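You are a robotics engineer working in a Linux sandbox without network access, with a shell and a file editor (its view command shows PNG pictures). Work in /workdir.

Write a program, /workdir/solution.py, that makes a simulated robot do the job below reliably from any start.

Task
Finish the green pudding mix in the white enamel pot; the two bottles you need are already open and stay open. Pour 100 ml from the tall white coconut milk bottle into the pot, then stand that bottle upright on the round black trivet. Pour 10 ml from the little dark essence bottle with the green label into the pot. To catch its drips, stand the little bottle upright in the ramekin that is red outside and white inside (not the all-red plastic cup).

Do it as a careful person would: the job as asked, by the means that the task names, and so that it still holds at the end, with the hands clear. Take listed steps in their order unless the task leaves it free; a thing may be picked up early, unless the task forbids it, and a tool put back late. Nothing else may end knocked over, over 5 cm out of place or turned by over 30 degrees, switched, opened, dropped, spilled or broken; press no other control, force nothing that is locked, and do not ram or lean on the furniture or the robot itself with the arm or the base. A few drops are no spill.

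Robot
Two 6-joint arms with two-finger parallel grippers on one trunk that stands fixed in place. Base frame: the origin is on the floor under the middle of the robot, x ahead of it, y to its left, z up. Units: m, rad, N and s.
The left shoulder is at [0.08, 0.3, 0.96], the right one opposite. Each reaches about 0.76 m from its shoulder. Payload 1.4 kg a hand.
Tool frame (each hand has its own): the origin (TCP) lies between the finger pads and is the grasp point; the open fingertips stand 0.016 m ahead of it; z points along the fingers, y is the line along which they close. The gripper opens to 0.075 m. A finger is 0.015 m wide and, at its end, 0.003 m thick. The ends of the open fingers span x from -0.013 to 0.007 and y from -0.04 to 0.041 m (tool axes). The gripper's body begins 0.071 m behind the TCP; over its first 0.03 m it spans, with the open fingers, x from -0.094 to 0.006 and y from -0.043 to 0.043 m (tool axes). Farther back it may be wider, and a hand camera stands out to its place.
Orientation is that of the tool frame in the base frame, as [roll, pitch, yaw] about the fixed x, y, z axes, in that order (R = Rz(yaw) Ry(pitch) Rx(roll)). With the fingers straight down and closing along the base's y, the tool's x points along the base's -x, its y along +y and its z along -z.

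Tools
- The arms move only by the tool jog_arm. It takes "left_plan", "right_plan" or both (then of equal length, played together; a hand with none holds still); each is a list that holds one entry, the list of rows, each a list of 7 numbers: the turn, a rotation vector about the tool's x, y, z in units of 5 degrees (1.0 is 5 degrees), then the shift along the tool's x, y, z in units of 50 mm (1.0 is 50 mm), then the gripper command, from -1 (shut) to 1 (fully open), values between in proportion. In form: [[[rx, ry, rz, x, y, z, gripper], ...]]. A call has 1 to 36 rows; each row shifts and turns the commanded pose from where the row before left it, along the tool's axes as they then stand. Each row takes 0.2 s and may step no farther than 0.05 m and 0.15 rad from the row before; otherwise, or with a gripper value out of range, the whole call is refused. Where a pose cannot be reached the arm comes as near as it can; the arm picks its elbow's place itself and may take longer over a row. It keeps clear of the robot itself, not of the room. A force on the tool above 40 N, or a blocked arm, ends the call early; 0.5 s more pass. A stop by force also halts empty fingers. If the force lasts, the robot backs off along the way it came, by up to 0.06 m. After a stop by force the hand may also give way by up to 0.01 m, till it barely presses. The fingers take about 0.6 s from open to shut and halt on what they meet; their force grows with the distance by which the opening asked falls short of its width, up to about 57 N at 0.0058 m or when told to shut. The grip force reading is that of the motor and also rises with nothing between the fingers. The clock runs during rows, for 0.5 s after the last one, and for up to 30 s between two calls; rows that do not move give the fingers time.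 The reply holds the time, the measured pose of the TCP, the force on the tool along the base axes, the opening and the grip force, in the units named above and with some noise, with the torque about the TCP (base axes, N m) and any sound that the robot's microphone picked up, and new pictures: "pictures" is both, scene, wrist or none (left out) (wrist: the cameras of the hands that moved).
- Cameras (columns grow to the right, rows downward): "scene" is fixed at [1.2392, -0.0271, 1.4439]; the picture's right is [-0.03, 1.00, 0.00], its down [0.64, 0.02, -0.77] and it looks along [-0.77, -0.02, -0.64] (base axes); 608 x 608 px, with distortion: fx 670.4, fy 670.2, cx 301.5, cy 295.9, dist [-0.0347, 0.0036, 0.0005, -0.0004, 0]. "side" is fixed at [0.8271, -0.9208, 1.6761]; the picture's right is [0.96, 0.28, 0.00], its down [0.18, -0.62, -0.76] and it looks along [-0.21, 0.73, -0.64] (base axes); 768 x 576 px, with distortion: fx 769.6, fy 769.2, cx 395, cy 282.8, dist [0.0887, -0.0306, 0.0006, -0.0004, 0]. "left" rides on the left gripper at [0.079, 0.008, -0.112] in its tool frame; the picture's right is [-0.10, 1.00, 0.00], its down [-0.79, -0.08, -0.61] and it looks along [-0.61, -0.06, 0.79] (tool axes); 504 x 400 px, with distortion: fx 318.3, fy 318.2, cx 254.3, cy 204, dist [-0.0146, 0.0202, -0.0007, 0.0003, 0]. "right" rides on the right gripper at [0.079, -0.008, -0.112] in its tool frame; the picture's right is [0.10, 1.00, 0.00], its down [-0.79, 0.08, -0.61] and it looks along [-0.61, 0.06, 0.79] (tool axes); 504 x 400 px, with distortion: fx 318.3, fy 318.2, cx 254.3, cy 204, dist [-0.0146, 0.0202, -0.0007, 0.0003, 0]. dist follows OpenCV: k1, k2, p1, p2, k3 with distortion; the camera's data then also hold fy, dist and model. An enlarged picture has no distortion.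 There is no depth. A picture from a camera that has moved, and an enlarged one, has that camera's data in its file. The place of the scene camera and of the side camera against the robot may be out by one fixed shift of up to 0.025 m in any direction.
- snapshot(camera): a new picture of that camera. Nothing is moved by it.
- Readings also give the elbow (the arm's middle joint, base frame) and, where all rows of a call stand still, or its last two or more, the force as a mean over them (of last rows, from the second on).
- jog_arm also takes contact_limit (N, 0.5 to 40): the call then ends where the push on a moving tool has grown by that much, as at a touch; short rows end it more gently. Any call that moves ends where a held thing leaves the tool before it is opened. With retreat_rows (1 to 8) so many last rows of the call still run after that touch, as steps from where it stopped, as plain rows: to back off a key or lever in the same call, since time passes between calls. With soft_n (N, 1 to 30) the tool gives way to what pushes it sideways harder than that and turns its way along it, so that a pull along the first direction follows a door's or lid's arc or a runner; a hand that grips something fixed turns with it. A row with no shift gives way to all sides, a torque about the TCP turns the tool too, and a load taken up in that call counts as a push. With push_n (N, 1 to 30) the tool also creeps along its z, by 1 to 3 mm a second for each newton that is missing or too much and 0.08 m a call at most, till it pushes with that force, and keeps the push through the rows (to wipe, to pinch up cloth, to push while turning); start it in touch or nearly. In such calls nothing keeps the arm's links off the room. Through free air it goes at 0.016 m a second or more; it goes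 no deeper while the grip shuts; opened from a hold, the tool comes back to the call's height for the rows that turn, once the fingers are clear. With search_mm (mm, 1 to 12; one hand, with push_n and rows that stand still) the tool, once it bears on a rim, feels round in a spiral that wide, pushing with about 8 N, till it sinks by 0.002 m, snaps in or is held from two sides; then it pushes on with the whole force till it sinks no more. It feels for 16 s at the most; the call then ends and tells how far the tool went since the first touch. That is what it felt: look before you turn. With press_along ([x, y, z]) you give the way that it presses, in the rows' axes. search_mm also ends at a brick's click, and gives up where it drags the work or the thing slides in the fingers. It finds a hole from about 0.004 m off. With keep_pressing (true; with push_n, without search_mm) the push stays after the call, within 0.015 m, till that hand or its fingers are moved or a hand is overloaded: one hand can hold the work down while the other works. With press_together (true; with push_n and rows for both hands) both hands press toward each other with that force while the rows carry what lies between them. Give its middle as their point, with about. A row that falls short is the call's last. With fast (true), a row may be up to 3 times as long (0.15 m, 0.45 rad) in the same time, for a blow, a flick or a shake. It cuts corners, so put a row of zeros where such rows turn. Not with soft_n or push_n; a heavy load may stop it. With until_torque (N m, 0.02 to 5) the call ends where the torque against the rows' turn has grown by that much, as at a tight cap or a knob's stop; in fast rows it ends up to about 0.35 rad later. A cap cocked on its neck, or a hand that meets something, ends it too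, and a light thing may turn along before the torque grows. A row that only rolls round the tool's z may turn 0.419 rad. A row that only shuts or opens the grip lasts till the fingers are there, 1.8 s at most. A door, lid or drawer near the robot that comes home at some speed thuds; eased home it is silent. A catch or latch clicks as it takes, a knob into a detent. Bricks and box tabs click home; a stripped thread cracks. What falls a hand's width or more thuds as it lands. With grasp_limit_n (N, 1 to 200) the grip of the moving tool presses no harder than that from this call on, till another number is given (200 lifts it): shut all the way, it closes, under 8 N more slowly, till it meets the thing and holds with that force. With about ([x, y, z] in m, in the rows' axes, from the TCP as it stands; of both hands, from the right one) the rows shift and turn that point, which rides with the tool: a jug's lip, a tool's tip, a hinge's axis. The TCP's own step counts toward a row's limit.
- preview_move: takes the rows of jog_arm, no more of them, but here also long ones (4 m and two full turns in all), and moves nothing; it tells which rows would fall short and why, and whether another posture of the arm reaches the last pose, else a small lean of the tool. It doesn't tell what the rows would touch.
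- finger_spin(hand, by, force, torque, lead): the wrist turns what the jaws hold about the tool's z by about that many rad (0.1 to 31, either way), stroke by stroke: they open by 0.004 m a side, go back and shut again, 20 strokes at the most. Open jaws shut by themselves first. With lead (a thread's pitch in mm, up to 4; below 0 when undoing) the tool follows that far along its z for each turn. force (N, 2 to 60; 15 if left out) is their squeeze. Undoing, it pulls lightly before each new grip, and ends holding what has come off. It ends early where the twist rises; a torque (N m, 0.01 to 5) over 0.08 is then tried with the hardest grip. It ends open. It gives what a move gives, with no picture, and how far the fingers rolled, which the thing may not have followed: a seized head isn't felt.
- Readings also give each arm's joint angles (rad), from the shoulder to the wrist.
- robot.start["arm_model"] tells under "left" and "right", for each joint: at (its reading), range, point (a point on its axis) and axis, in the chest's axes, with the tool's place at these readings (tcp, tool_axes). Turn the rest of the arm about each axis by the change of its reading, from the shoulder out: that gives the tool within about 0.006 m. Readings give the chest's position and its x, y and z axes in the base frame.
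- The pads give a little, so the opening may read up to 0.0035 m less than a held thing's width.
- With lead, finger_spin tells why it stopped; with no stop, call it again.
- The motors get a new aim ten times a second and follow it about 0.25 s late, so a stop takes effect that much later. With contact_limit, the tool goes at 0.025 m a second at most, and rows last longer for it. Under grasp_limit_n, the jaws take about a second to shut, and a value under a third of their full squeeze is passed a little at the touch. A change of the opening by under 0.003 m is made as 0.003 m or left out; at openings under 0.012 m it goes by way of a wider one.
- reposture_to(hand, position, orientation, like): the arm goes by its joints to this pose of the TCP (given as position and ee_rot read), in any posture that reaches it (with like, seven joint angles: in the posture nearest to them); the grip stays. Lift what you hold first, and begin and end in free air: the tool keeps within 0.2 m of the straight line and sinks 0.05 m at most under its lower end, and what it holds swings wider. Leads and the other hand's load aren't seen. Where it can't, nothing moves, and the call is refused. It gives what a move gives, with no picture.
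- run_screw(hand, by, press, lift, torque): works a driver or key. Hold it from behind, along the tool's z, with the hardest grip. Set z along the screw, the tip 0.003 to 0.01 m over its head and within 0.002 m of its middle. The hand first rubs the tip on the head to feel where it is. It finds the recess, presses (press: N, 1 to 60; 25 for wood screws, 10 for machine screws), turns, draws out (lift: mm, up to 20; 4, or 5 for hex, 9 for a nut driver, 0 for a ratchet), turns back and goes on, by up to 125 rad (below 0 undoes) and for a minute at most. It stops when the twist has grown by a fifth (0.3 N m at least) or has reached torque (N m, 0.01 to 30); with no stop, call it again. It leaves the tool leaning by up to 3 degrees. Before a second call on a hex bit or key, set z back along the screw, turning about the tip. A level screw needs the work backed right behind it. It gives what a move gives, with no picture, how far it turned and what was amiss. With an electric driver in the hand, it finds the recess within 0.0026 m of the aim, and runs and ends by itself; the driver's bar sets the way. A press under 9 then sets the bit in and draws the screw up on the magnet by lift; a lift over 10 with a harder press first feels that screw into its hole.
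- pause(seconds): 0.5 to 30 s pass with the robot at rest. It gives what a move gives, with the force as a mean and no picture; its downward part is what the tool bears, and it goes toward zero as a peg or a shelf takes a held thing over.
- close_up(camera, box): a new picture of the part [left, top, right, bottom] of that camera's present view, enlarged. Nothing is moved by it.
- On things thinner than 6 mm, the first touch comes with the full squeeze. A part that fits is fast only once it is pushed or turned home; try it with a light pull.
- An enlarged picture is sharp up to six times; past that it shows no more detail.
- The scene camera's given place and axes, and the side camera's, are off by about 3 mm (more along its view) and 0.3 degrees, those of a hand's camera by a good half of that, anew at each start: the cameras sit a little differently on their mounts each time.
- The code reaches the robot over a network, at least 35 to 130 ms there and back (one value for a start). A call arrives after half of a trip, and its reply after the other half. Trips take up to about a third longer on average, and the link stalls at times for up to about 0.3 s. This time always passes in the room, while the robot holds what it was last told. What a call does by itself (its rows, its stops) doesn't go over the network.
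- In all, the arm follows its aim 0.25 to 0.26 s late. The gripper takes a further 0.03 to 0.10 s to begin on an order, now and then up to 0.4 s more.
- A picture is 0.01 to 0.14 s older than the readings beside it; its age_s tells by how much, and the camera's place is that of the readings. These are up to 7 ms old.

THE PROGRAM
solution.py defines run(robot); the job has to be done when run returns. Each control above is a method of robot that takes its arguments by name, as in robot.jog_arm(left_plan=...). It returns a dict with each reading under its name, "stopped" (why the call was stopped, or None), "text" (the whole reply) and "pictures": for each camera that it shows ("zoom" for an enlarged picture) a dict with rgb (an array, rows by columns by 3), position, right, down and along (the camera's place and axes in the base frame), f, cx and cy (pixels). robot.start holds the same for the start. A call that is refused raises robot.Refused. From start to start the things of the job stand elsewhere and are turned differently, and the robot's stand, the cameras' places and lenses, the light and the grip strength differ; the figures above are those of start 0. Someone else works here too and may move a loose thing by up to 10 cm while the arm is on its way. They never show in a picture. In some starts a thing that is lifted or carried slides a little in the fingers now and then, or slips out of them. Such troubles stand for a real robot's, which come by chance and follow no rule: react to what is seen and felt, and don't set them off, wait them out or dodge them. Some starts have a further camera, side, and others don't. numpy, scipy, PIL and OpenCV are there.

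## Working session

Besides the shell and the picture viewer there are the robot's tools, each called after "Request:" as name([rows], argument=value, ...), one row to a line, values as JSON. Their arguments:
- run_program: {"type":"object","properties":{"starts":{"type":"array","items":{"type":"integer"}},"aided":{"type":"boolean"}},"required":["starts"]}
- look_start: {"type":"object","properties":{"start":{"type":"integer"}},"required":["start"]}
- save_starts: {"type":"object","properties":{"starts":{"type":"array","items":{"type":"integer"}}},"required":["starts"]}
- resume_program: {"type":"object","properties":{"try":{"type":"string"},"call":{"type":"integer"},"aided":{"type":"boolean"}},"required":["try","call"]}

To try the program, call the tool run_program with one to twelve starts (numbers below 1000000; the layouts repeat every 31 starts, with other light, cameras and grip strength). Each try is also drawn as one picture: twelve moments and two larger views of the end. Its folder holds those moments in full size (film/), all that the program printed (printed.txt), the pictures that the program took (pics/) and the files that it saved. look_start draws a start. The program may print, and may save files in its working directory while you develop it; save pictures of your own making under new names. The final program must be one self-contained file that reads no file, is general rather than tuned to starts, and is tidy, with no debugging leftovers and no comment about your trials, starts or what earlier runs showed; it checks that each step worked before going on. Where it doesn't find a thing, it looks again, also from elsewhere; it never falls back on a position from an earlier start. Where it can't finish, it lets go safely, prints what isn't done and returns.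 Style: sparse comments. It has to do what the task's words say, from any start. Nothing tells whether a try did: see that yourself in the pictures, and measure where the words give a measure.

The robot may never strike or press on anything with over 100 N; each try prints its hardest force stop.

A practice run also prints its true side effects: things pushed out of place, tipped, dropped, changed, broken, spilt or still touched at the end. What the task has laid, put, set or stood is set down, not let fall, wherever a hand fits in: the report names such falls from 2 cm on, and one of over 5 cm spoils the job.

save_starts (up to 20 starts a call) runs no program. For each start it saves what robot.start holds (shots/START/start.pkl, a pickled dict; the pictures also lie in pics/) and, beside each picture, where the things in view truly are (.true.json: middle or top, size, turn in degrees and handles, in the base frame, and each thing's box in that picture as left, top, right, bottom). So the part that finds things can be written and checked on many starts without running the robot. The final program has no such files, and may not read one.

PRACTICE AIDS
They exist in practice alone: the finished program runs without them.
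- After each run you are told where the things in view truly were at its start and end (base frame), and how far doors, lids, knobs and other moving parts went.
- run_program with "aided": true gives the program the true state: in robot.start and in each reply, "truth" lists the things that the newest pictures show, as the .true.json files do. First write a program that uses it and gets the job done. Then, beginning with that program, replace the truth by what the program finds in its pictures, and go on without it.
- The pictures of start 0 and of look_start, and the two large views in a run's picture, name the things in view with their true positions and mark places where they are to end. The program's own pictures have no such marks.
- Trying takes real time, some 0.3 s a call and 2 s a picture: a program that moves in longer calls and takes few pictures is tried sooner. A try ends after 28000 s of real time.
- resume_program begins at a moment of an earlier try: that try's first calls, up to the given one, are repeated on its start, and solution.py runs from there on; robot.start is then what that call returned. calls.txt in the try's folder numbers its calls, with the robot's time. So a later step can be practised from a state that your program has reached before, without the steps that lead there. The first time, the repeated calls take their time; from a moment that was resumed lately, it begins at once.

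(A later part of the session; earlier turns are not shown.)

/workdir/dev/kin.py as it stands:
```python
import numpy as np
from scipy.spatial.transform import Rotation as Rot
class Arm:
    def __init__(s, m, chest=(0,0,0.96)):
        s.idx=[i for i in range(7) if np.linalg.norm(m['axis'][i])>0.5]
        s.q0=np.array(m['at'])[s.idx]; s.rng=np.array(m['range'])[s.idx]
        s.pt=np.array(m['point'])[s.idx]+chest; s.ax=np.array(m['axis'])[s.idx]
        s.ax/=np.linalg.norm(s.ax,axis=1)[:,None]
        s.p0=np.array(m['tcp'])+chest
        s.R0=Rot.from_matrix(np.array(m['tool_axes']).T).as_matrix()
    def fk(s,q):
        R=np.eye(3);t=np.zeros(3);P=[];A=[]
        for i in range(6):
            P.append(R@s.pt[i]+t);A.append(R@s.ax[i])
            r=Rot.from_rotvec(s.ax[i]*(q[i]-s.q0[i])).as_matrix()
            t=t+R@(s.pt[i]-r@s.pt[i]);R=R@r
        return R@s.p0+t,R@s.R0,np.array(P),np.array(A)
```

Request:
run_program(starts=[0], aided=true)

```text
start 0: the program ran to its end; ended at 12 s after 19 calls; force stops 0; side effects: none; picture: runs/003_start0/film.png
truly, at the start (base frame, m): coconut milk bottle middle [0.706, -0.119, 0.859], turned -64.0 degrees; enamel pot middle [0.722, 0.099, 0.806], turned -45.0 degrees; trivet top [0.63, -0.282, 0.778], turned 121.0 degrees; pandan essence bottle middle [0.375, 0.162, 0.805], turned 10.0 degrees; ramekin middle [0.477, -0.008, 0.783], turned -29.0 degrees; fluted pudding mould middle [0.423, 0.338, 0.795], turned -45.0 degrees; gas knob middle [0.224, 0.421, 0.807], turned to 0.0 degrees (shut 0.0, open 170.0); cartridge cover middle [0.347, 0.533, 0.842], turned to -0.0 degrees (shut 0.0, open 120.0); cartridge lock middle [0.366, 0.525, 0.798], slid to 0.0 (shut 0.0, open 0.01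); trivet middle [0.63, -0.282, 0.769], turned 121.0 degrees; banana slice middle [0.567, 0.448, 0.768], turned -167.0 degrees; lid middle [0.622, 0.297, 0.767], turned -45.0 degrees; banana slice middle [0.547, 0.477, 0.768], turned -150.0 degrees; banana slice middle [0.601, 0.439, 0.768], turned -178.0 degrees; banana slice middle [0.58, 0.482, 0.768], turned -141.0 degrees; banana slice middle [0.55, 0.512, 0.768], turned 125.0 degrees
truly, at the end (base frame, m): coconut milk bottle middle [0.706, -0.119, 0.859], turned -64.0 degrees; enamel pot middle [0.722, 0.099, 0.806], turned -45.0 degrees; trivet top [0.63, -0.282, 0.778], turned 121.0 degrees; pandan essence bottle middle [0.375, 0.162, 0.805], turned 10.0 degrees; ramekin middle [0.477, -0.008, 0.783], turned -29.0 degrees; fluted pudding mould middle [0.423, 0.338, 0.795], turned -45.0 degrees; gas knob middle [0.224, 0.421, 0.807], turned to 0.0 degrees (shut 0.0, open 170.0); cartridge cover middle [0.347, 0.533, 0.842], turned to -0.0 degrees (shut 0.0, open 120.0); cartridge lock middle [0.366, 0.525, 0.798], slid to 0.0 (shut 0.0, open 0.01); banana slice middle [0.567, 0.448, 0.768], turned -167.0 degrees; lid middle [0.622, 0.297, 0.767], turned -45.0 degrees; banana slice middle [0.547, 0.477, 0.768], turned -150.0 degrees; banana slice middle [0.601, 0.439, 0.768], turned -178.0 degrees; banana slice middle [0.58, 0.482, 0.768], turned -141.0 degrees; banana slice middle [0.55, 0.512, 0.768], turned 125.0 degrees; plate for the banana slices middle [0.596, 0.49, 0.77], turned -45.0 degrees
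truly, parts that move: gas knob turns from 0 (shut) to 170 (open) degrees: 0 at the start, 0 to 0 on the way, 0 at the end; cartridge cover turns from 0 (shut) to 120 (open) degrees: -0 at the start, -0 to -0 on the way, -0 at the end; cartridge lock slides from 0 (shut) to 10 (open) mm: 0 at the start, 0 to 0 on the way, 0 at the end
, -0.003, -3.133]
right_wrist_force: [-1.0, 0.4, -1.4]
right_mean force: [-1.84, 0.71, -2.13]
right_torque: [0.0, -0.05, -0.05]
right_width: 0.0749
right_grip_force: 0.0
right_joint angles: [0.005, 0.433, 0.0, 1.286, 1.424, 1.578, -0.005]
right_elbow: [0.191, -0.299, 1.2]
right joints allow a turn about the tool's z of: [2.094, -2.094]
chest position: [0.0, 0.0, 0.9599]
chest axes: [[1.0, 0.0, 0.0], [0.0, 1.0, 0.0], [0.0, 0.0, 1.0]]
[0.3974, -0.2994, 0.9825] 5.4
[0.3977, -0.298, 0.9828] 6.2
[0.3978, -0.2975, 0.9827] 6.9
[0.3979, -0.2959, 0.9824] 7.7
[0.3979, -0.2955, 0.9824] 8.4
[0.398, -0.2953, 0.9827] 9.2
right hand would fall short: row 1 (row 1: joint 4 at its end (1 is at the shoulder); short by 0.457 m and 0.0 rad; no clear posture reaches the last pose from here)
time_s: 10.8
left_position: [0.3938, 0.3005, 0.8908]
left_ee_rot: [-3.134, -0.014, -3.142]
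left_wrist_force: [-0.4, -0.5, 0.6]
left_mean force: [-0.15, -0.07, 0.08]
left_torque: [-0.02, 0.06, 0.02]
left_width: 0.0749
left_grip_force: 0.0
left_joint angles: [-0.005, 0.461, 0.0, 1.614, 1.08, 1.564, -0.005]
left_elbow: [0.1971, 0.3011, 1.196]
right_position: [0.398, -0.295, 0.9827]
right_ee_rot: [-3.135, 0.0, -3.131]
right_wrist_force: [1.8, -0.7, -0.1]
right_mean force: [0.89, -0.99, -0.34]
right_torque: [-0.04, 0.01, 0.04]
right_width: 0.0749
right_grip_force: 0.1
right_joint angles: [0.017, 0.433, 0.0, 1.285, 1.424, 1.578, 0.007]
right_elbow: [0.191, -0.2981, 1.2]
chest position: [0.0, 0.0, 0.9599]
chest axes: [[1.0, 0.0, 0.0], [0.0, 1.0, 0.0], [0.0, 0.0, 1.0]]
time_s: 11.6
left_position: [0.3938, 0.3005, 0.8908]
left_ee_rot: [-3.134, -0.014, -3.142]
left_wrist_force: [0.1, -0.1, -0.5]
left_torque: [-0.02, 0.02, -0.02]
left_width: 0.0749
left_grip_force: 0.1
left_joint angles: [-0.005, 0.461, 0.0, 1.614, 1.08, 1.564, -0.005]
left_elbow: [0.1971, 0.3011, 1.196]
right_position: [0.4074, -0.2948, 0.9859]
right_ee_rot: [-3.135, -0.047, -3.131]
right_wrist_force: [-7.7, -0.8, -2.7]
right_torque: [0.0, -0.04, 0.03]
right_width: 0.0749
right_grip_force: 0.1
right_joint angles: [0.017, 0.529, 0.0, 1.138, 1.522, 1.578, 0.007]
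right_elbow: [0.213, -0.2969, 1.1879]
right hand out of reach, approached as far as the arm can: row 1 (row 1: joint 4 at its end (1 is at the shoulder); short by 0.004 m and 0.017 rad)
right joints allow a turn about the tool's z of: [2.094, -2.094]
chest position: [0.0, 0.0, 0.9599]
chest axes: [[1.0, 0.0, 0.0], [0.0, 1.0, 0.0], [0.0, 0.0, 1.0]]
dict_keys(['scene', 'right'])
```

```bash
cd /workdir; ls runs/003_start0 runs/003_start0/pics; head -c 1200 runs/003_start0/printed.txt; echo; grep -v -e '^left' -e chest runs/003_start0/printed.txt | sed -n 2,75p | cut -c1-420; cat runs/003_start0/calls.txt
```

```text
runs/003_start0:
calls.txt
film
film.png
pics
printed.txt
solution.py

runs/003_start0/pics:
000_left.json
000_left.png
000_right.json
000_right.png
000_scene.json
000_scene.png
000_side.json
000_side.png
001_scene.json
001_scene.png
002_zoom.json
002_zoom.png
003_zoom.json
003_zoom.png
004_zoom.json
004_zoom.png
005_zoom.json
005_zoom.png
006_zoom.json
006_zoom.png
021_right.json
021_right.png
021_scene.json
021_scene.png
[{"name": "coconut milk bottle", "centre": [0.706, -0.119, 0.859], "size": [0.068, 0.068, 0.198], "yaw": -64.0, "tilt": 0, "foot_top_z": [0.76, 0.958]}, {"name": "enamel pot", "centre": [0.722, 0.099, 0.806], "size": [0.258, 0.21, 0.092], "yaw": -45.0, "tilt": 0, "foot_top_z": [0.76, 0.852]}, {"name": "trivet", "top": [0.63, -0.282, 0.778], "size": [0.122, 0.122], "yaw": 121.0}, {"name": "pandan essence bottle", "centre": [0.375, 0.162, 0.805], "size": [0.035, 0.035, 0.09], "yaw": 10.0, "tilt": 0, "foot_top_z": [0.76, 0.85]}, {"name": "ramekin", "centre": [0.477, -0.008, 0.783], "size": [0.09, 0.088, 0.046], "yaw": -29.0, "tilt": 0, "foot_top_z": [0.76, 0.806]}, {"name": "fluted pudding mould", "centre": [0.423, 0.338, 0.795], "size": [0.208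, 0.205, 0.071], "yaw": -45.0, "tilt": 0, "foot_top_z": [0.76, 0.831]}, {"name": "gas knob", "centre": [0.224, 0.421, 0.807], "handles": [[0.218, 0.415, 0.807]], "moves": "turns", "axis": [-0.71, -0.71, 0.0], "pivot": [0.258, 0.454, 0.807], "now": 0.0, "shut_open": [0.0, 170.0]}, {"name": "cartridge cover", "centre": [0.347, 0.533, 0.842], "handles": [[0.311, 0.559, 0.853]], "moves": "turns", "axis": [0.71, 0.71, 0.0], "pivot": [0.354, 0.488, 0.
<class 'list'>
taken dict_keys(['stopped', 'text', 'taken', 'truth', 'pictures'])
{'position': array([ 1.2392, -0.0271,  1.4439]), 'right': array([-0.0262,  0.9997,  0.    ]), 'down': array([ 0.6387,  0.0167, -0.7693]), 'along': array([-0.769 , -0.0201, -0.6389]), 'f': 2536.8, 'cx': 537.5, 'cy': -72.4, 'age_s': 0.075, 'rgb': (608, 608, 3)} None
{'position': array([ 1.2392, -0.0271,  1.4439]), 'right': array([-0.0262,  0.9997,  0.    ]), 'down': array([ 0.6387,  0.0167, -0.7693]), 'along': array([-0.769 , -0.0201, -0.6389]), 'f': 6237.4, 'cx': -917.6, 'cy': 569.1, 'age_s': 0.068, 'rgb': (608, 608, 3)} None
{'position': array([ 1.2392, -0.0271,  1.4439]), 'right': array([-0.0262,  0.9997,  0.    ]), 'down': array([ 0.6387,  0.0167, -0.7693]), 'along': array([-0.769 , -0.0201, -0.6389]), 'f': 5089.6, 'cx': 125.2, 'cy': 136.1, 'age_s': 0.061, 'rgb': (608, 608, 3)} None
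{'position': array([ 1.2392, -0.0271,  1.4439]), 'right': array([-0.0262,  0.9997,  0.    ]), 'down': array([ 0.6387,  0.0167, -0.7693]), 'along': array([-0.769 , -0.0201, -0.6389]), 'f': 1920.7, 'cx': 4.7, 'cy': -155.2, 'age_s': 0.055, 'rgb': (608, 608, 3)} None
{'position': array([ 0.8271, -0.9208,  1.6761]), 'right': array([0.9606, 0.2778, 0.    ]), 'down': array([ 0.1791, -0.6191, -0.7646]), 'along': array([-0.2124,  0.7345, -0.6445]), 'f': 7392.8, 'cx': 1007.3, 'cy': 698.7, 'age_s': 0.065, 'rgb': (576, 768, 3)} None
time_s: 1.4
right_position: [0.3983, -0.2989, 0.8844]
right_ee_rot: [-3.135, 0.005, -3.131]
right_wrist_force: [0.5, 0.4, -0.2]
right_mean force: [0.08, -0.05, 0.04]
right_torque: [0.02, -0.02, 0.0]
right_width: 0.0749
right_grip_force: 0.1
right_joint angles: [0.007, 0.468, 0.0, 1.627, 1.042, 1.578, -0.003]
right_elbow: [0.1991, -0.2989, 1.1959]
right joints allow a turn about the tool's z of: [2.094, -2.094]
time_s: 2.7
right_position: [0.3973, -0.2998, 0.9817]
right_ee_rot: [-3.135, -0.005, -3.133]
right_wrist_force: [-5.8, 1.0, -3.9]
right_torque: [0.01, -0.08, -0.03]
right_width: 0.0749
right_grip_force: 0.1
right_joint angles: [0.005, 0.435, 0.0, 1.288, 1.424, 1.578, -0.005]
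right_elbow: [0.191, -0.299, 1.2]
right joints allow a turn about the tool's z of: [2.094, -2.094]
time_s: 3.7
right_position: [0.3973, -0.2998, 0.9825]
right_ee_rot: [-3.135, -0.003, -3.133]
right_wrist_force: [-2.3, 1.3, -1.3]
right_mean force: [-2.1, 0.48, -2.2]
right_torque: [0.01, 0.0, -0.04]
right_width: 0.0749
right_grip_force: 0.1
right_joint angles: [0.005, 0.433, 0.0, 1.286, 1.424, 1.578, -0.005]
right_elbow: [0.191, -0.299, 1.2]
right joints allow a turn about the tool's z of: [2.094, -2.094]
time_s: 4.6
right_position: [0.3974, -0.2999, 0.9825]
right_ee_rot: [-3.135, -0.003, -3.133]
right_wrist_force: [-1.0, 0.4, -1.4]
right_mean force: [-1.84, 0.71, -2.13]
right_torque: [0.0, -0.05, -0.05]
right_width: 0.0749
right_grip_force: 0.0
right_joint angles: [0.005, 0.433, 0.0, 1.286, 1.424, 1.578, -0.005]
right_elbow: [0.191, -0.299, 1.2]
right joints allow a turn about the tool's z of: [2.094, -2.094]
[0.3974, -0.2994, 0.9825] 5.4
[0.3977, -0.298, 0.9828] 6.2
[0.3978, -0.2975, 0.9827] 6.9
[0.3979, -0.2959, 0.9824] 7.7
[0.3979, -0.2955, 0.9824] 8.4
[0.398, -0.2953, 0.9827] 9.2
right hand would fall short: row 1 (row 1: joint 4 at its end (1 is at the shoulder); short by 0.457 m and 0.0 rad; no clear posture reaches the last pose from here)
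time_s: 10.8
right_position: [0.398, -0.295, 0.9827]
right_ee_rot: [-3.135, 0.0, -3.131]
right_wrist_force: [1.8, -0.7, -0.1]
right_mean force: [0.89, -0.99, -0.34]
right_torque: [-0.04, 0.01, 0.04]
right_width: 0.0749
right_grip_force: 0.1
right_joint angles: [0.017, 0.433, 0.0, 1.285, 1.424, 1.578, 0.007]
right_elbow: [0.191, -0.2981, 1.2]
time_s: 11.6
right_position: [0.4074, -0.2948, 0.9859]
right_ee_rot: [-3.135, -0.047, -3.131]
right_wrist_force: [-7.7, -0.8, -2.7]
right_torque: [0.0, -0.04, 0.03]
right_width: 0.0749
right_grip_force: 0.1
1 0.1 s snapshot
2 0.1 s close_up
3 0.2 s close_up
4 0.2 s close_up
5 0.3 s close_up
6 0.4 s close_up
7 1.4 s jog_arm
8 2.7 s jog_arm
9 3.7 s jog_arm
10 4.6 s jog_arm
11 5.4 s jog_arm
12 6.2 s jog_arm
13 6.9 s jog_arm
14 7.7 s jog_arm
15 8.4 s jog_arm
16 9.2 s jog_arm
17 9.3 s preview_move
18 10.8 s pause
19 11.6 s jog_arm
```

```bash
cd /workdir; cat > dev/mont.py <<'E'
import sys
from PIL import Image, ImageDraw
def mont(files,out,cols,w=None,labels=None):
    ims=[Image.open(f).convert('RGB') if isinstance(f,str) else Image.fromarray(f) for f in files]
    if w: ims=[i.resize((w,int(i.height*w/i.width)),Image.LANCZOS) for i in ims]
    W=max(i.width for i in ims);H=max(i.height for i in ims)
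    rows=(len(ims)+cols-1)//cols
    m=Image.new('RGB',(W*cols,H*rows))
    for k,i in enumerate(ims):
        lab=labels[k] if labels else (files[k].split('/')[-1][:-4] if isinstance(files[k],str) else str(k))
        ImageDraw.Draw(i).text((3,3),str(lab),fill=(255,255,0))
        m.paste(i,((k%cols)*W,(k//cols)*H))
    m.save(out)
if __name__=='__main__':
    mont(sys.argv[3:],'/workdir/dev/m.png',int(sys.argv[1]),int(sys.argv[2]) or None)
E
python3 dev/mont.py 3 0 runs/003_start0/pics/00[2-6]_zoom.png
```

```text
(no output)
```

View /workdir/dev/m.png

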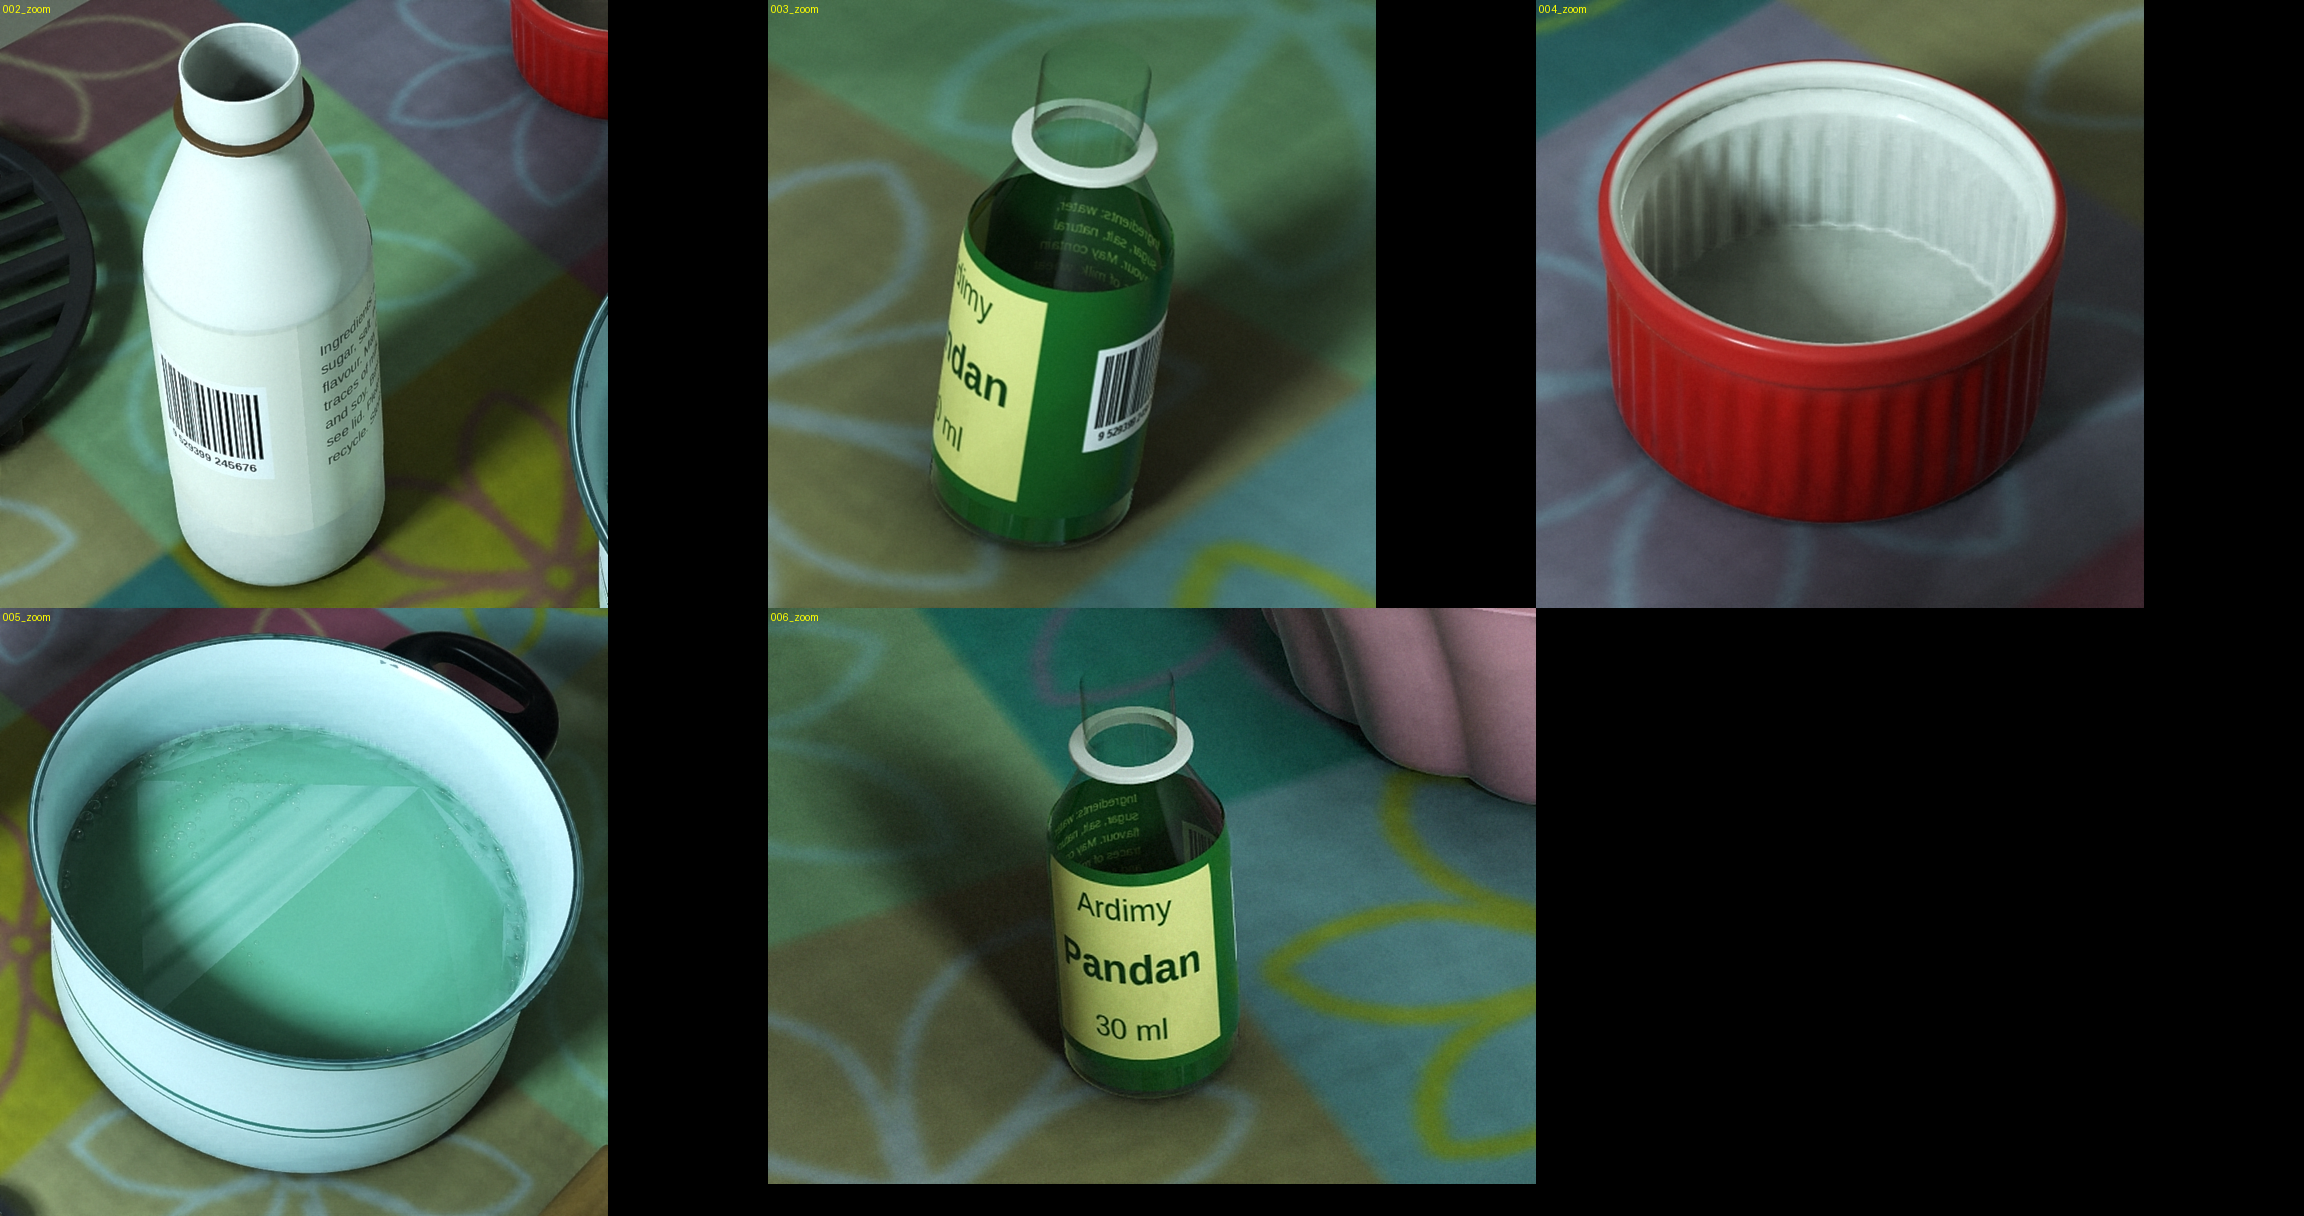

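```bash
cd /workdir; mkdir -p src; cat > src/a_kin.py <<'E'
import time

import cv2
import numpy as np
from scipy import ndimage, optimize
from scipy.spatial.transform import Rotation

UP = np.array([0.0, 0.0, 1.0])
rad = np.radians


def unit(v):
    v = np.asarray(v, float)
    return v / np.linalg.norm(v, axis=-1, keepdims=True)


def turn(vector):
    return Rotation.from_rotvec(vector).as_matrix()


def turn_of(matrix):
    return Rotation.from_matrix(matrix).as_rotvec()


def tool_axes(heading, dip, roll=0.0):
    """Fingers along a compass heading, dipped below level, rolled about themselves."""
    return turn(UP * heading) @ turn([0, np.pi / 2 + dip, 0]) @ turn(UP * roll)


class Kinematics:
    """Closed-form model of one arm, with its lengths taken from the robot's arm_model."""

    def __init__(self, model, chest):
        self.used = [i for i, a in enumerate(model["axis"]) if np.linalg.norm(a) > 0.5]
        at = np.array(model["at"])[self.used]
        points = np.array(model["point"])[self.used] + chest
        axes = unit(np.array(model["axis"])[self.used])
        self.low, self.high = np.array(model["range"])[self.used].T
        self.rest = np.array([0, 0, 0, 0, np.pi / 2, 0])
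        R, t = np.eye(3), np.zeros(3)
        P, A = [], []
        for point, axis, change in zip(points, axes, self.rest - at):
            P.append(R @ point + t)
            A.append(R @ axis)
            r = turn(axis * change)
            t, R = t + R @ (point - r @ point), R @ r
        tcp = R @ (np.array(model["tcp"]) + chest) + t
        self.sign = np.sign([A[0][2], 1, 1, 1, A[4][0], A[5][2]])
        self.base = np.array([P[0][0], P[0][1], P[1][2]])
        self.inset = P[1][0] - P[0][0]
        self.upper = P[2][2] - P[1][2]
        self.fore = np.linalg.norm(P[3] - P[2])
        self.bend = np.arctan2(P[2][0] - P[3][0], P[3][2] - P[2][2])
        self.link = P[4][2] - P[3][2]
        self.hand = np.array([tcp[0] - P[5][0], 0.0, tcp[2] - P[4][2]])

    def chain(self, q):
        """Shoulder, elbow, pitch joint, wrist, TCP and the tool's axes for joint angles [..., 6]."""
        a = (np.asarray(q, float) - self.rest) * self.sign
        flat = a.reshape(-1, 6)
        out = np.stack([np.cos(flat[:, 0]), np.sin(flat[:, 0]), 0 * flat[:, 0]], 1)
        pitch = np.cumsum(flat[:, 1:4], 1)
        joints = [self.base + self.inset * out]
        for length, angle in zip((self.upper, self.fore, self.link), (pitch - [0, self.bend, 0]).T):
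            joints.append(joints[-1] + length * (np.sin(angle)[:, None] * out + np.cos(angle)[:, None] * UP))
        R = (Rotation.from_euler("ZYX", np.c_[flat[:, 0], pitch[:, 2], flat[:, 4]])
             * Rotation.from_euler("Z", flat[:, 5:6])).as_matrix()
        joints.append(joints[-1] + R @ self.hand)
        return np.stack(joints, 1).reshape(a.shape[:-1] + (5, 3)), R.reshape(a.shape[:-1] + (3, 3))

    def pose(self, q):
        joints, R = self.chain(q)
        return joints[..., 4, :], R

    def solve(self, p, R):
        """Joint angles for tool poses, and how far (rad) they stay from limits and from full stretch."""
        w = p - R @ self.hand - self.base
        yaw = np.arctan2(w[..., 1], w[..., 0])
        c, s = np.cos(yaw), np.sin(yaw)
        ahead = c[..., None] * R[..., 0, :] + s[..., None] * R[..., 1, :]
        aside = c[..., None] * R[..., 1, :] - s[..., None] * R[..., 0, :]
        pitch = np.arctan2(ahead[..., 2], R[..., 2, 2]) % (2 * np.pi)
        swing = -np.arcsin(np.clip(aside[..., 2], -1, 1))
        roll = np.arctan2(aside[..., 0], aside[..., 1])
        x = np.hypot(w[..., 0], w[..., 1]) - self.inset - self.link * np.sin(pitch)
        z = w[..., 2] - self.link * np.cos(pitch)
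        cosine = (x * x + z * z - self.upper ** 2 - self.fore ** 2) / (2 * self.upper * self.fore)
        elbow = np.arccos(np.clip(cosine, -1, 1))
        shoulder = np.arctan2(x, z) - np.arctan2(self.fore * np.sin(elbow), self.upper + self.fore * np.cos(elbow))
        q = np.stack([yaw, shoulder, elbow + self.bend, pitch - shoulder - elbow - self.bend, swing, roll], -1)
        q = q * self.sign + self.rest
        room = np.minimum(q - self.low, self.high - q).min(-1)
        return q, np.minimum(room, np.where(cosine > 1, 1 - cosine, elbow - 0.1))
E
python3 - <<'E'
import pickle,sys
exec(open('src/a_kin.py').read())
sys.path.insert(0,'dev')
from kin import Arm
np.set_printoptions(precision=4,suppress=True)
d=pickle.load(open('shots/5/start.pkl','rb'))
for h in ('left','right'):
    k=Kinematics(d['arm_model'][h],np.array(d['chest position']));a=Arm(d['arm_model'][h])
    print(vars(k))
    for i in range(3):
        q=np.array([0,.6,1.3,0.2,1.57,0])+np.random.uniform(-.5,.5,6)
        p,R=k.pose(q);p2,R2,_,_=a.fk(q)
        print(p-p2,turn_of(R@R2.T),k.solve(p,R)[0]-q)
print(tool_axes(0,np.pi/2))
E
```

```text
{'used': [0, 1, 3, 4, 5, 6], 'low': array([-2.5831, -1.5359,  0.0349, -1.5359,  0.0349, -2.0595]), 'high': array([3.0194, 2.0595, 3.0543, 1.5359, 3.1067, 2.0595]), 'rest': array([0.    , 0.    , 0.    , 0.    , 1.5708, 0.    ]), 'sign': array([-1.,  1.,  1.,  1., -1., -1.]), 'base': array([0.06  , 0.2999, 0.96  ]), 'inset': np.float64(0.020000208790628207), 'upper': np.float64(0.2639469962116878), 'fore': np.float64(0.25224133285407446), 'bend': np.float64(0.2401474247645026), 'link': np.float64(0.07392029143274148), 'hand': array([0.044 , 0.    , 0.1664])}
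[-0. -0. -0.] [-0.      0.      0.0001] [-0. -0.  0. -0.  0. -0.]
[ 0. -0. -0.] [-0.      0.      0.0001] [ 0. -0.  0. -0.  0. -0.]
[ 0. -0. -0.] [0.     0.     0.0001] [-0.  0.  0. -0.  0. -0.]
{'used': [0, 1, 3, 4, 5, 6], 'low': array([-2.5831, -1.5359,  0.0349, -1.5359,  0.0349, -2.0595]), 'high': array([3.0194, 2.0595, 3.0543, 1.5359, 3.1067, 2.0595]), 'rest': array([0.    , 0.    , 0.    , 0.    , 1.5708, 0.    ]), 'sign': array([1., 1., 1., 1., 1., 1.]), 'base': array([ 0.06  , -0.3001,  0.96  ]), 'inset': np.float64(0.020000236543237487), 'upper': np.float64(0.26399321292264855), 'fore': np.float64(0.2522257124085487), 'bend': np.float64(0.24037123349257053), 'link': np.float64(0.0739563196095947), 'hand': array([0.044 , 0.    , 0.1664])}
[-0.     -0.0001  0.    ] [-0.      0.0001  0.    ] [ 0.  0.  0. -0.  0. -0.]
[-0.     -0.0001  0.    ] [-0.      0.0001 -0.    ] [-0. -0.  0. -0.  0.  0.]
[-0.     -0.0001  0.    ] [0.     0.0001 0.    ] [ 0. -0.  0.  0.  0.  0.]
[[-1.  0.  0.]
 [ 0.  1.  0.]
 [-0.  0. -1.]]
```

```bash
cd /workdir; cat > dev/exp_base.py <<'E'
import pickle, json
np.set_printoptions(precision=4,suppress=True,linewidth=150)
class H:
    def __init__(s,robot,side,start=None):
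        s.robot=robot;s.side=side
        st=start or robot.start
        s.k=Kinematics(st['arm_model'][side],np.array(st['chest position']))
        s.read(robot.start);s.aim=(s.p,s.R);s.grip=1.0
    def read(s,r):
        s.r=r
        s.p=np.array(r[s.side+'_position']);s.R=Rotation.from_euler('xyz',r[s.side+'_ee_rot']).as_matrix()
        s.q=np.array(r[s.side+'_joint angles'])[s.k.used];s.w=r[s.side+'_width']
    def follow(s,poses,hold=0,**kw):
        rows=[]
        for p,R in poses:
            rows.append([*(turn_of(s.aim[1].T@R)/rad(5)),*(s.aim[1].T@(p-s.aim[0])/0.05),s.grip]);s.aim=(p,R)
        rows+=[[0]*6+[s.grip]]*hold
        while rows:
            r=s.robot.jog_arm(**{s.side+'_plan':[[list(map(float,x)) for x in rows[:36]]]},**kw);rows=rows[36:]
            s.read(r)
            if r['stopped'] or 'reach' in r['text'] or 'sound' in r['text'] or 'hear' in r['text']: print('!!',r['stopped'],[l for l in r['text'].split('\n') if not l.startswith(('left_','right_','chest'))])
        return r
    def joint(s,p,R,step=0.03,ang=0.1,**kw):
        q0,m0=s.k.solve(*s.aim);q1,m=s.k.solve(p,R)
        if m<0: print('unreachable',q1,m)
        P,RR=s.k.pose(np.linspace(q0,q1,50))
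        n=int(np.ceil(max(1,np.linalg.norm(np.diff(P,axis=0),axis=1).max()*49/step,max(np.linalg.norm(turn_of(a.T@b)) for a,b in zip(RR,RR[1:]))*49/ang)))
        P,RR=s.k.pose(np.linspace(q0,q1,n+1)[1:])
        return s.follow(list(zip(P,RR)),**kw)
    def line(s,p,R=None,step=0.02,ang=0.08,**kw):
        p0,R0=s.aim;R=R0 if R is None else R
        v=turn_of(R0.T@R);n=int(np.ceil(max(1,np.linalg.norm(p-p0)/step,np.linalg.norm(v)/ang)))
        return s.follow([(p0+(p-p0)*t,R0@turn(v*t)) for t in np.arange(1,n+1)/n],**kw)
    def show(s,tag=''):
        r=s.r
        print(tag,'t',r['time_s'],'p',s.p,'err',(s.p-s.aim[0])*1000,np.degrees(turn_of(s.R@s.aim[1].T)).round(2),'q',s.q,'w',s.w,'F',r[s.side+'_wrist_force'],r.get(s.side+'_mean force'),'T',r[s.side+'_torque'],r[s.side+'_grip_force'])
def truth(r,name):
    for t in r['truth']:
        if t['name']==name and 'centre' in t: return t
def proj(c,X):
    d=np.asarray(X)-c['position'];z=d@c['along'];x=d@c['right']/z;y=d@c['down']/z
    if 'dist' in c:
        k1,k2,p1,p2,k3=c['dist'];r2=x*x+y*y;g=1+k1*r2+k2*r2*r2
        x,y=x*g+2*p1*x*y+p2*(r2+2*x*x),y*g+p1*(r2+2*y*y)+2*p2*x*y
    return np.stack([c['cx']+c['f']*x,c['cy']+c.get('fy',c['f'])*y],-1)
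def zoom(robot,cam,c,X,size):
    u,v=proj(c,X);h=size/2*c['f']/((np.asarray(X)-c['position'])@c['along'])
    Hh,W=c['rgb'].shape[:2]
    return robot.close_up(camera=cam,box=[int(max(0,u-h)),int(max(0,v-h)),int(min(W,u+h)),int(min(Hh,v+h))])
E
cat > dev/e2.py <<'E'
def run(robot):
    st=robot.start
    h=H(robot,'right');sc=st['pictures']['scene'];sd=st['pictures']['side']
    b=np.array(truth(st,'coconut milk bottle')['centre']);b[2]=0.87
    d=b-h.k.base;hd=np.arctan2(d[1],d[0]);R=tool_axes(hd,rad(15))
    fw=np.array([np.cos(hd),np.sin(hd),0])
    zoom(robot,'side',sd,h.p+[0,0,0.08],0.35)
    h.joint(b-0.2*fw+0.08*UP,tool_axes(hd,rad(50)),pictures='both');h.show('look')
    h.joint(b-0.13*fw+0.02*UP,tool_axes(hd,rad(30)),pictures='wrist');h.show('look')
    h.joint(b-0.10*fw,R,pictures='both');h.show('pre')
    zoom(robot,'side',sd,h.p-0.06*fw,0.4)
    zoom(robot,'scene',sc,h.p-0.06*fw,0.4)
    h.line(b-0.055*fw,R,pictures='wrist');h.show('pre')
    print(h.r['pictures']['right']['position'])
E
cat src/a_kin.py dev/exp_base.py dev/e2.py > solution.py
```

```text
(no output)
```

Request:
run_program(starts=[0], aided=true)

```text
start 0: the program ran to its end; ended at 6 s after 7 calls; force stops 0; side effects: none; picture: runs/004_start0/film.png
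truly, at the start (base frame, m): coconut milk bottle middle [0.706, -0.119, 0.859], turned -64.0 degrees; enamel pot middle [0.722, 0.099, 0.806], turned -45.0 degrees; trivet top [0.63, -0.282, 0.778], turned 121.0 degrees; pandan essence bottle middle [0.375, 0.162, 0.805], turned 10.0 degrees; ramekin middle [0.477, -0.008, 0.783], turned -29.0 degrees; fluted pudding mould middle [0.423, 0.338, 0.795], turned -45.0 degrees; gas knob middle [0.224, 0.421, 0.807], turned to 0.0 degrees (shut 0.0, open 170.0); cartridge cover middle [0.347, 0.533, 0.842], turned to -0.0 degrees (shut 0.0, open 120.0); cartridge lock middle [0.366, 0.525, 0.798], slid to 0.0 (shut 0.0, open 0.01); trivet middle [0.63, -0.282, 0.769], turned 121.0 degrees; banana slice middle [0.567, 0.448, 0.768], turned -167.0 degrees; lid middle [0.622, 0.297, 0.767], turned -45.0 degrees; banana slice middle [0.547, 0.477, 0.768], turned -150.0 degrees; banana slice middle [0.601, 0.439, 0.768], turned -178.0 degrees; banana slice middle [0.58, 0.482, 0.768], turned -141.0 degrees; banana slice middle [0.55, 0.512, 0.768], turned 125.0 degrees
truly, at the end (base frame, m): coconut milk bottle middle [0.706, -0.119, 0.859], turned -64.0 degrees; enamel pot middle [0.722, 0.099, 0.806], turned -45.0 degrees; trivet top [0.63, -0.282, 0.778], turned 121.0 degrees; pandan essence bottle middle [0.375, 0.162, 0.805], turned 10.0 degrees; ramekin middle [0.477, -0.008, 0.783], turned -29.0 degrees; fluted pudding mould middle [0.423, 0.338, 0.795], turned -45.0 degrees; trivet middle [0.63, -0.282, 0.769], turned 121.0 degrees; gas knob middle [0.224, 0.421, 0.807], turned to 0.0 degrees (shut 0.0, open 170.0); cartridge cover middle [0.347, 0.533, 0.842], turned to -0.0 degrees (shut 0.0, open 120.0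); cartridge lock middle [0.366, 0.525, 0.798], slid to 0.0 (shut 0.0, open 0.01); lid middle [0.87, -0.049, 0.768], turned -45.0 degrees; banana slice middle [0.567, 0.448, 0.768], turned -167.0 degrees; lid middle [0.622, 0.297, 0.767], turned -45.0 degrees; banana slice middle [0.547, 0.477, 0.768], turned -150.0 degrees; banana slice middle [0.601, 0.439, 0.768], turned -178.0 degrees; banana slice middle [0.58, 0.482, 0.768], turned -141.0 degrees
truly, parts that move: gas knob turns from 0 (shut) to 170 (open) degrees: 0 at the start, 0 to 0 on the way, 0 at the end; cartridge cover turns from 0 (shut) to 120 (open) degrees: -0 at the start, -0 to -0 on the way, -0 at the end; cartridge lock slides from 0 (shut) to 10 (open) mm: 0 at the start, 0 to 0 on the way, 0 at the end
look t 2.2 p [ 0.5138 -0.1753  0.9451] err [ 0.3835 -2.3408 -4.9   ] [-0.3   1.17 -0.36] q [0.269 0.335 1.672 0.457 1.573 0.002] w 0.0749 F [1.6, -0.7, -0.7] None T [0.02, 0.0, 0.02] 0.1
look t 3.9 p [ 0.5819 -0.1559  0.8983] err [ 1.0793 -1.8265  8.3   ] [ 0.18 -0.59 -0.12] q [ 0.271  0.485  1.909 -0.311  1.571  0.   ] w 0.0749 F [3.4, 1.0, 2.3] None T [-0.04, 0.09, -0.1] 0.0
pre t 5.1 p [ 0.6114 -0.1469  0.8779] err [ 1.6918 -0.9204  7.9   ] [ 0.17 -0.43 -0.06] q [ 0.271  0.661  1.988 -0.824  1.571  0.   ] w 0.0749 F [-0.1, 0.4, 1.5] None T [-0.01, 0.1, -0.02] 0.0
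pre t 6.4 p [ 0.6534 -0.1357  0.8767] err [ 0.3605 -1.8612  6.7   ] [ 0.2  -0.54 -0.18] q [ 0.271  0.782  1.761 -0.721  1.571  0.   ] w 0.0749 F [-7.6, -1.2, 2.2] None T [0.0, -0.05, -0.06] 0.1
[ 0.532  -0.1773  0.8278]
```

```bash
cd /workdir; python3 dev/mont.py 4 500 $(ls runs/004_start0/pics/*.png | grep -v /000)
```

```text
(no output)
```

View /workdir/dev/m.png

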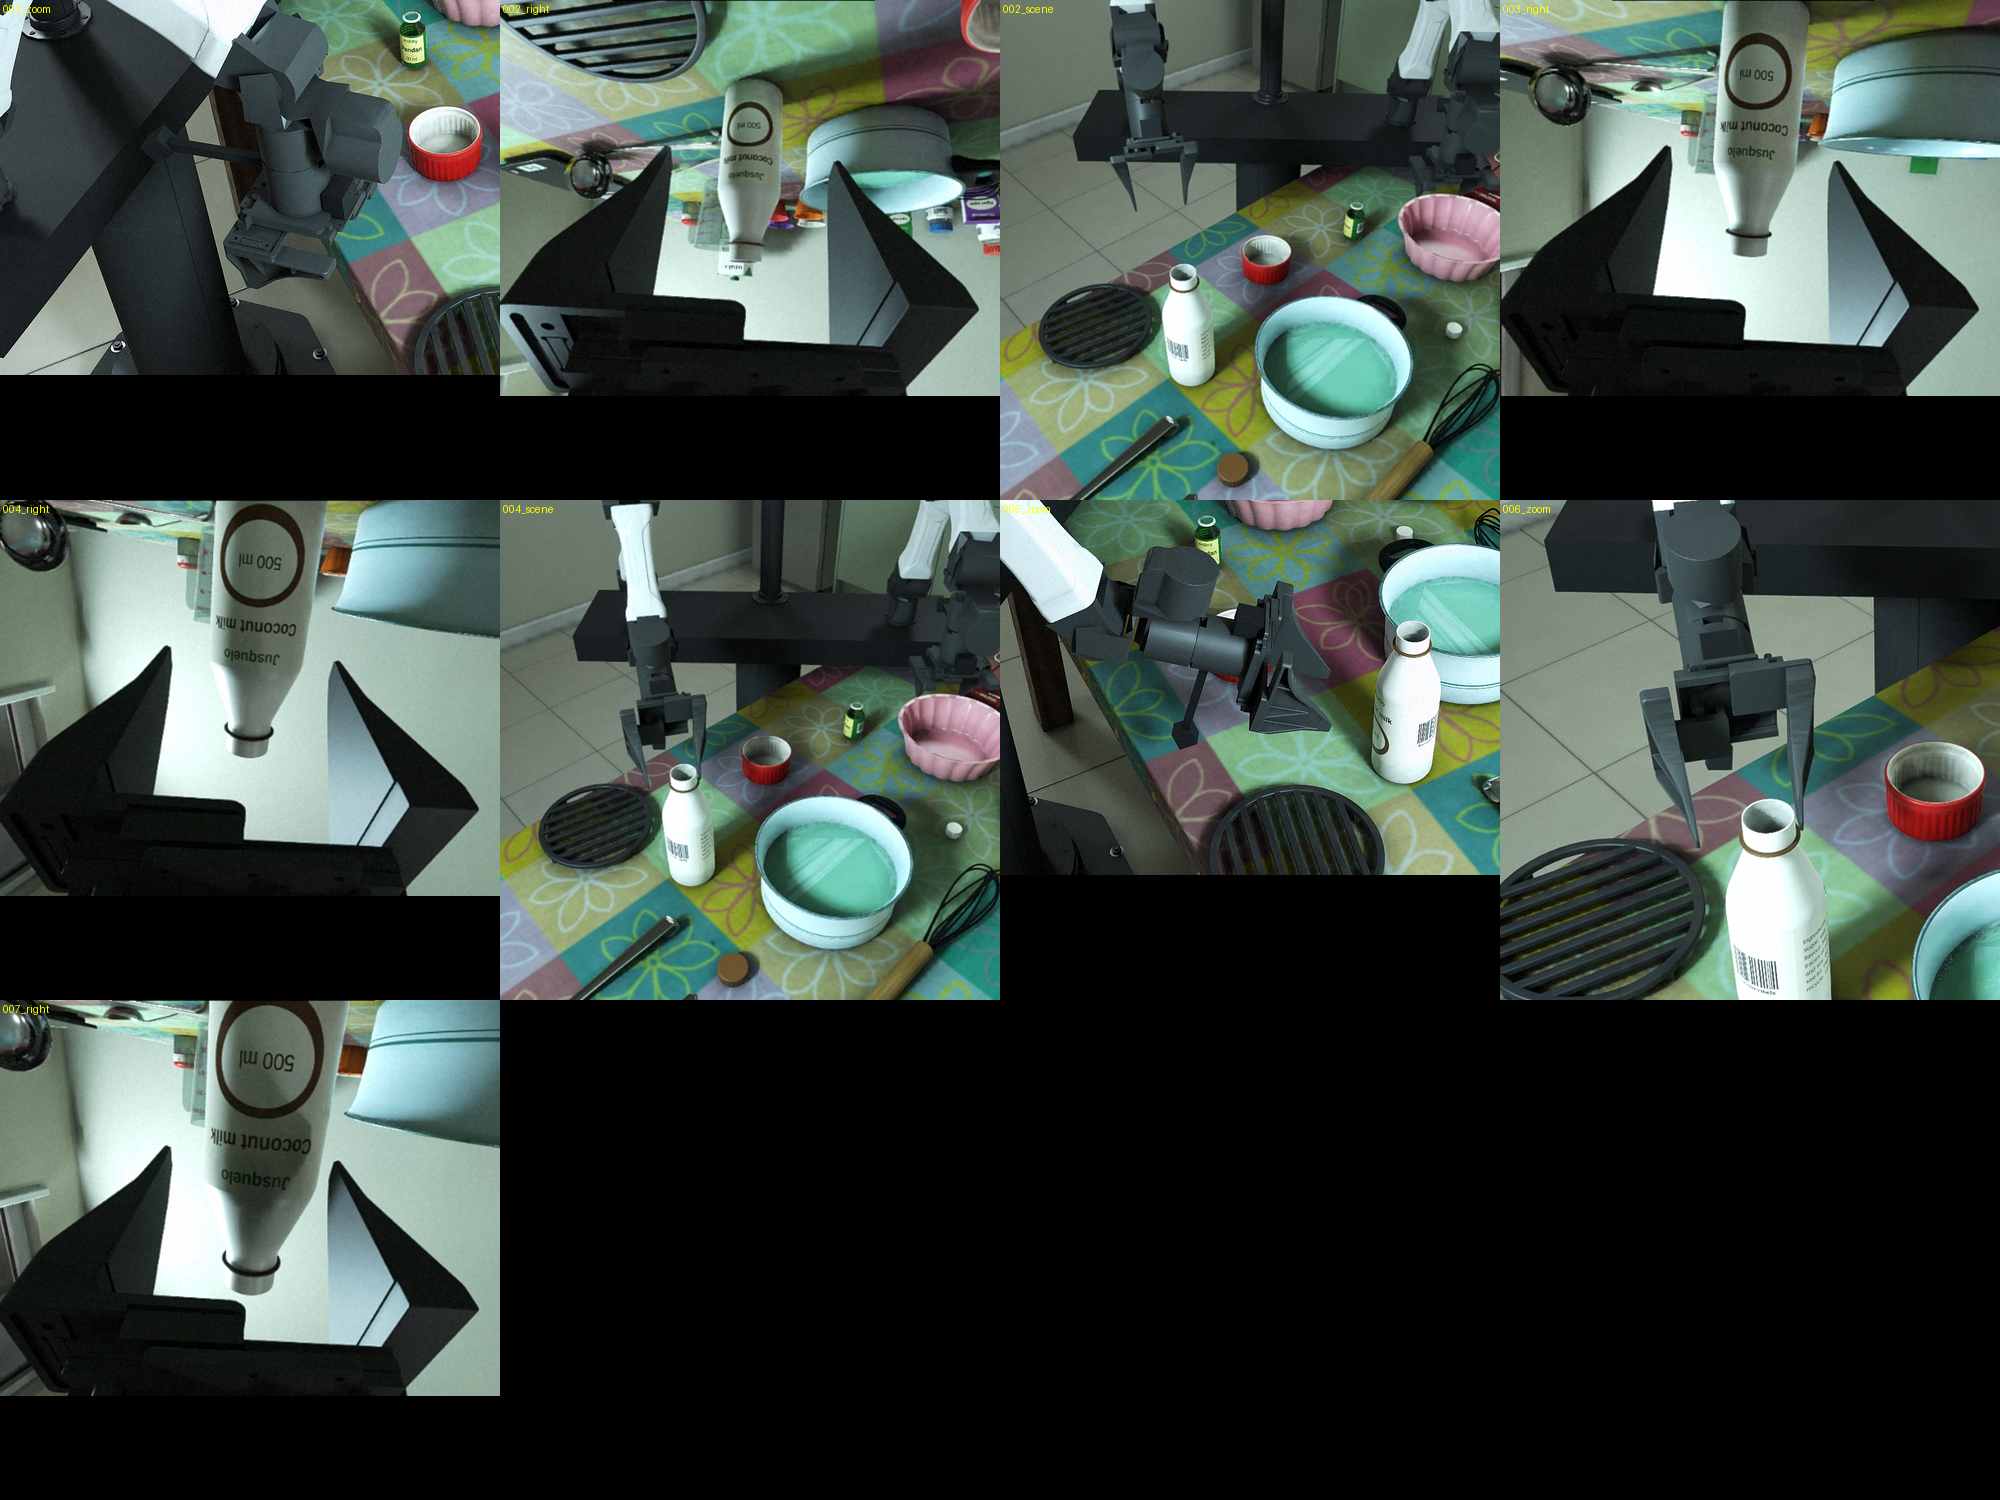

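```bash
cd /workdir; cat > dev/u.py <<'E'
import json,sys,glob,pickle,os
import numpy as np, cv2
from PIL import Image
sys.path.insert(0,'/workdir/dev')
from mont import mont
exec(open('/workdir/src/a_kin.py').read())
exec(open('/workdir/dev/exp_base.py').read())
def load(f):
    f=f[:-4] if f.endswith('.png') else f
    c=json.load(open(f+'.json'))
    c={k:(np.array(v) if isinstance(v,list) else v) for k,v in c.items()}
    c['rgb']=np.array(Image.open(f+'.png').convert('RGB'))
    return c
def ray(c,u,v):
    return unit(c['along']+(u-c['cx'])/c['f']*c['right']+(v-c['cy'])/c['f']*c['down'])
def start(s): return pickle.load(open(f'/workdir/shots/{s}/start.pkl','rb'))
def truths(s):
    T={}
    for f in glob.glob(f'/workdir/shots/{s}/pics/*.true.json'):
        for t in json.load(open(f))['things']:
            if 'centre' in t: T[t['name']]=t
    return T
E
python3 - <<'E'
exec(open('/workdir/dev/u.py').read())
c=load('runs/003_start0/pics/002_zoom')
for z in (0.76,0.958): print(proj(c,np.array([0.706,-0.119,z])))
c=load('runs/004_start0/pics/007_right')
for z in (0.82,0.87,0.935,0.958): print(proj(c,np.array([0.706,-0.119,z])))
p=np.array([ 0.6534,-0.1357,0.8767]);k=Kinematics(start(0)['arm_model']['right'],np.array([0,0,.96]));_,R=k.pose(np.array([0.271,0.782,1.761,-0.721,1.571,0.]))
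print(proj(c,p+R@[0,0.0375,0.016]),proj(c,p+R@[0,-0.0375,0.016]))
g=c['rgb'].astype(float).mean(2)
for v in (20,60,100,140,180,220,285):
    d=np.abs(np.gradient(g[v]));i=[j for j in range(172,345) if d[j]>6 and d[j]>=d[j-1] and d[j]>d[j+1]]
    print(v,i[:2],i[-3:])
for (v,a,b) in ((140,208,328),(180,210,319),(285,234,275)):
    r1,r2=ray(c,a,v),ray(c,b,v);m=unit(r1+r2)
    o=R.T@(c['position']-p);m=R.T@m
    t=(0.055-o[2])/m[2];print(o+t*m)
E
```

```text
[304.6793 477.6086]
[263.9046  38.9777]
[265.5516  51.4355]
[256.4299 146.04  ]
[247.1281 242.7136]
[244.3656 271.4694]
[332.269  177.2305] [173.78   164.3401]
20 [210, 212] [236, 303, 322]
60 [174, 179] [325, 337, 342]
100 [183, 192] [296, 310, 334]
140 [208, 212] [308, 313, 327]
180 [205, 209] [320, 331, 344]
220 [227, 229] [262, 301, 329]
285 [233, 264] [264, 275, 331]
[-0.0027  0.008   0.055 ]
[-0.0302  0.0092  0.055 ]
[-0.1342  0.0131  0.055 ]
```

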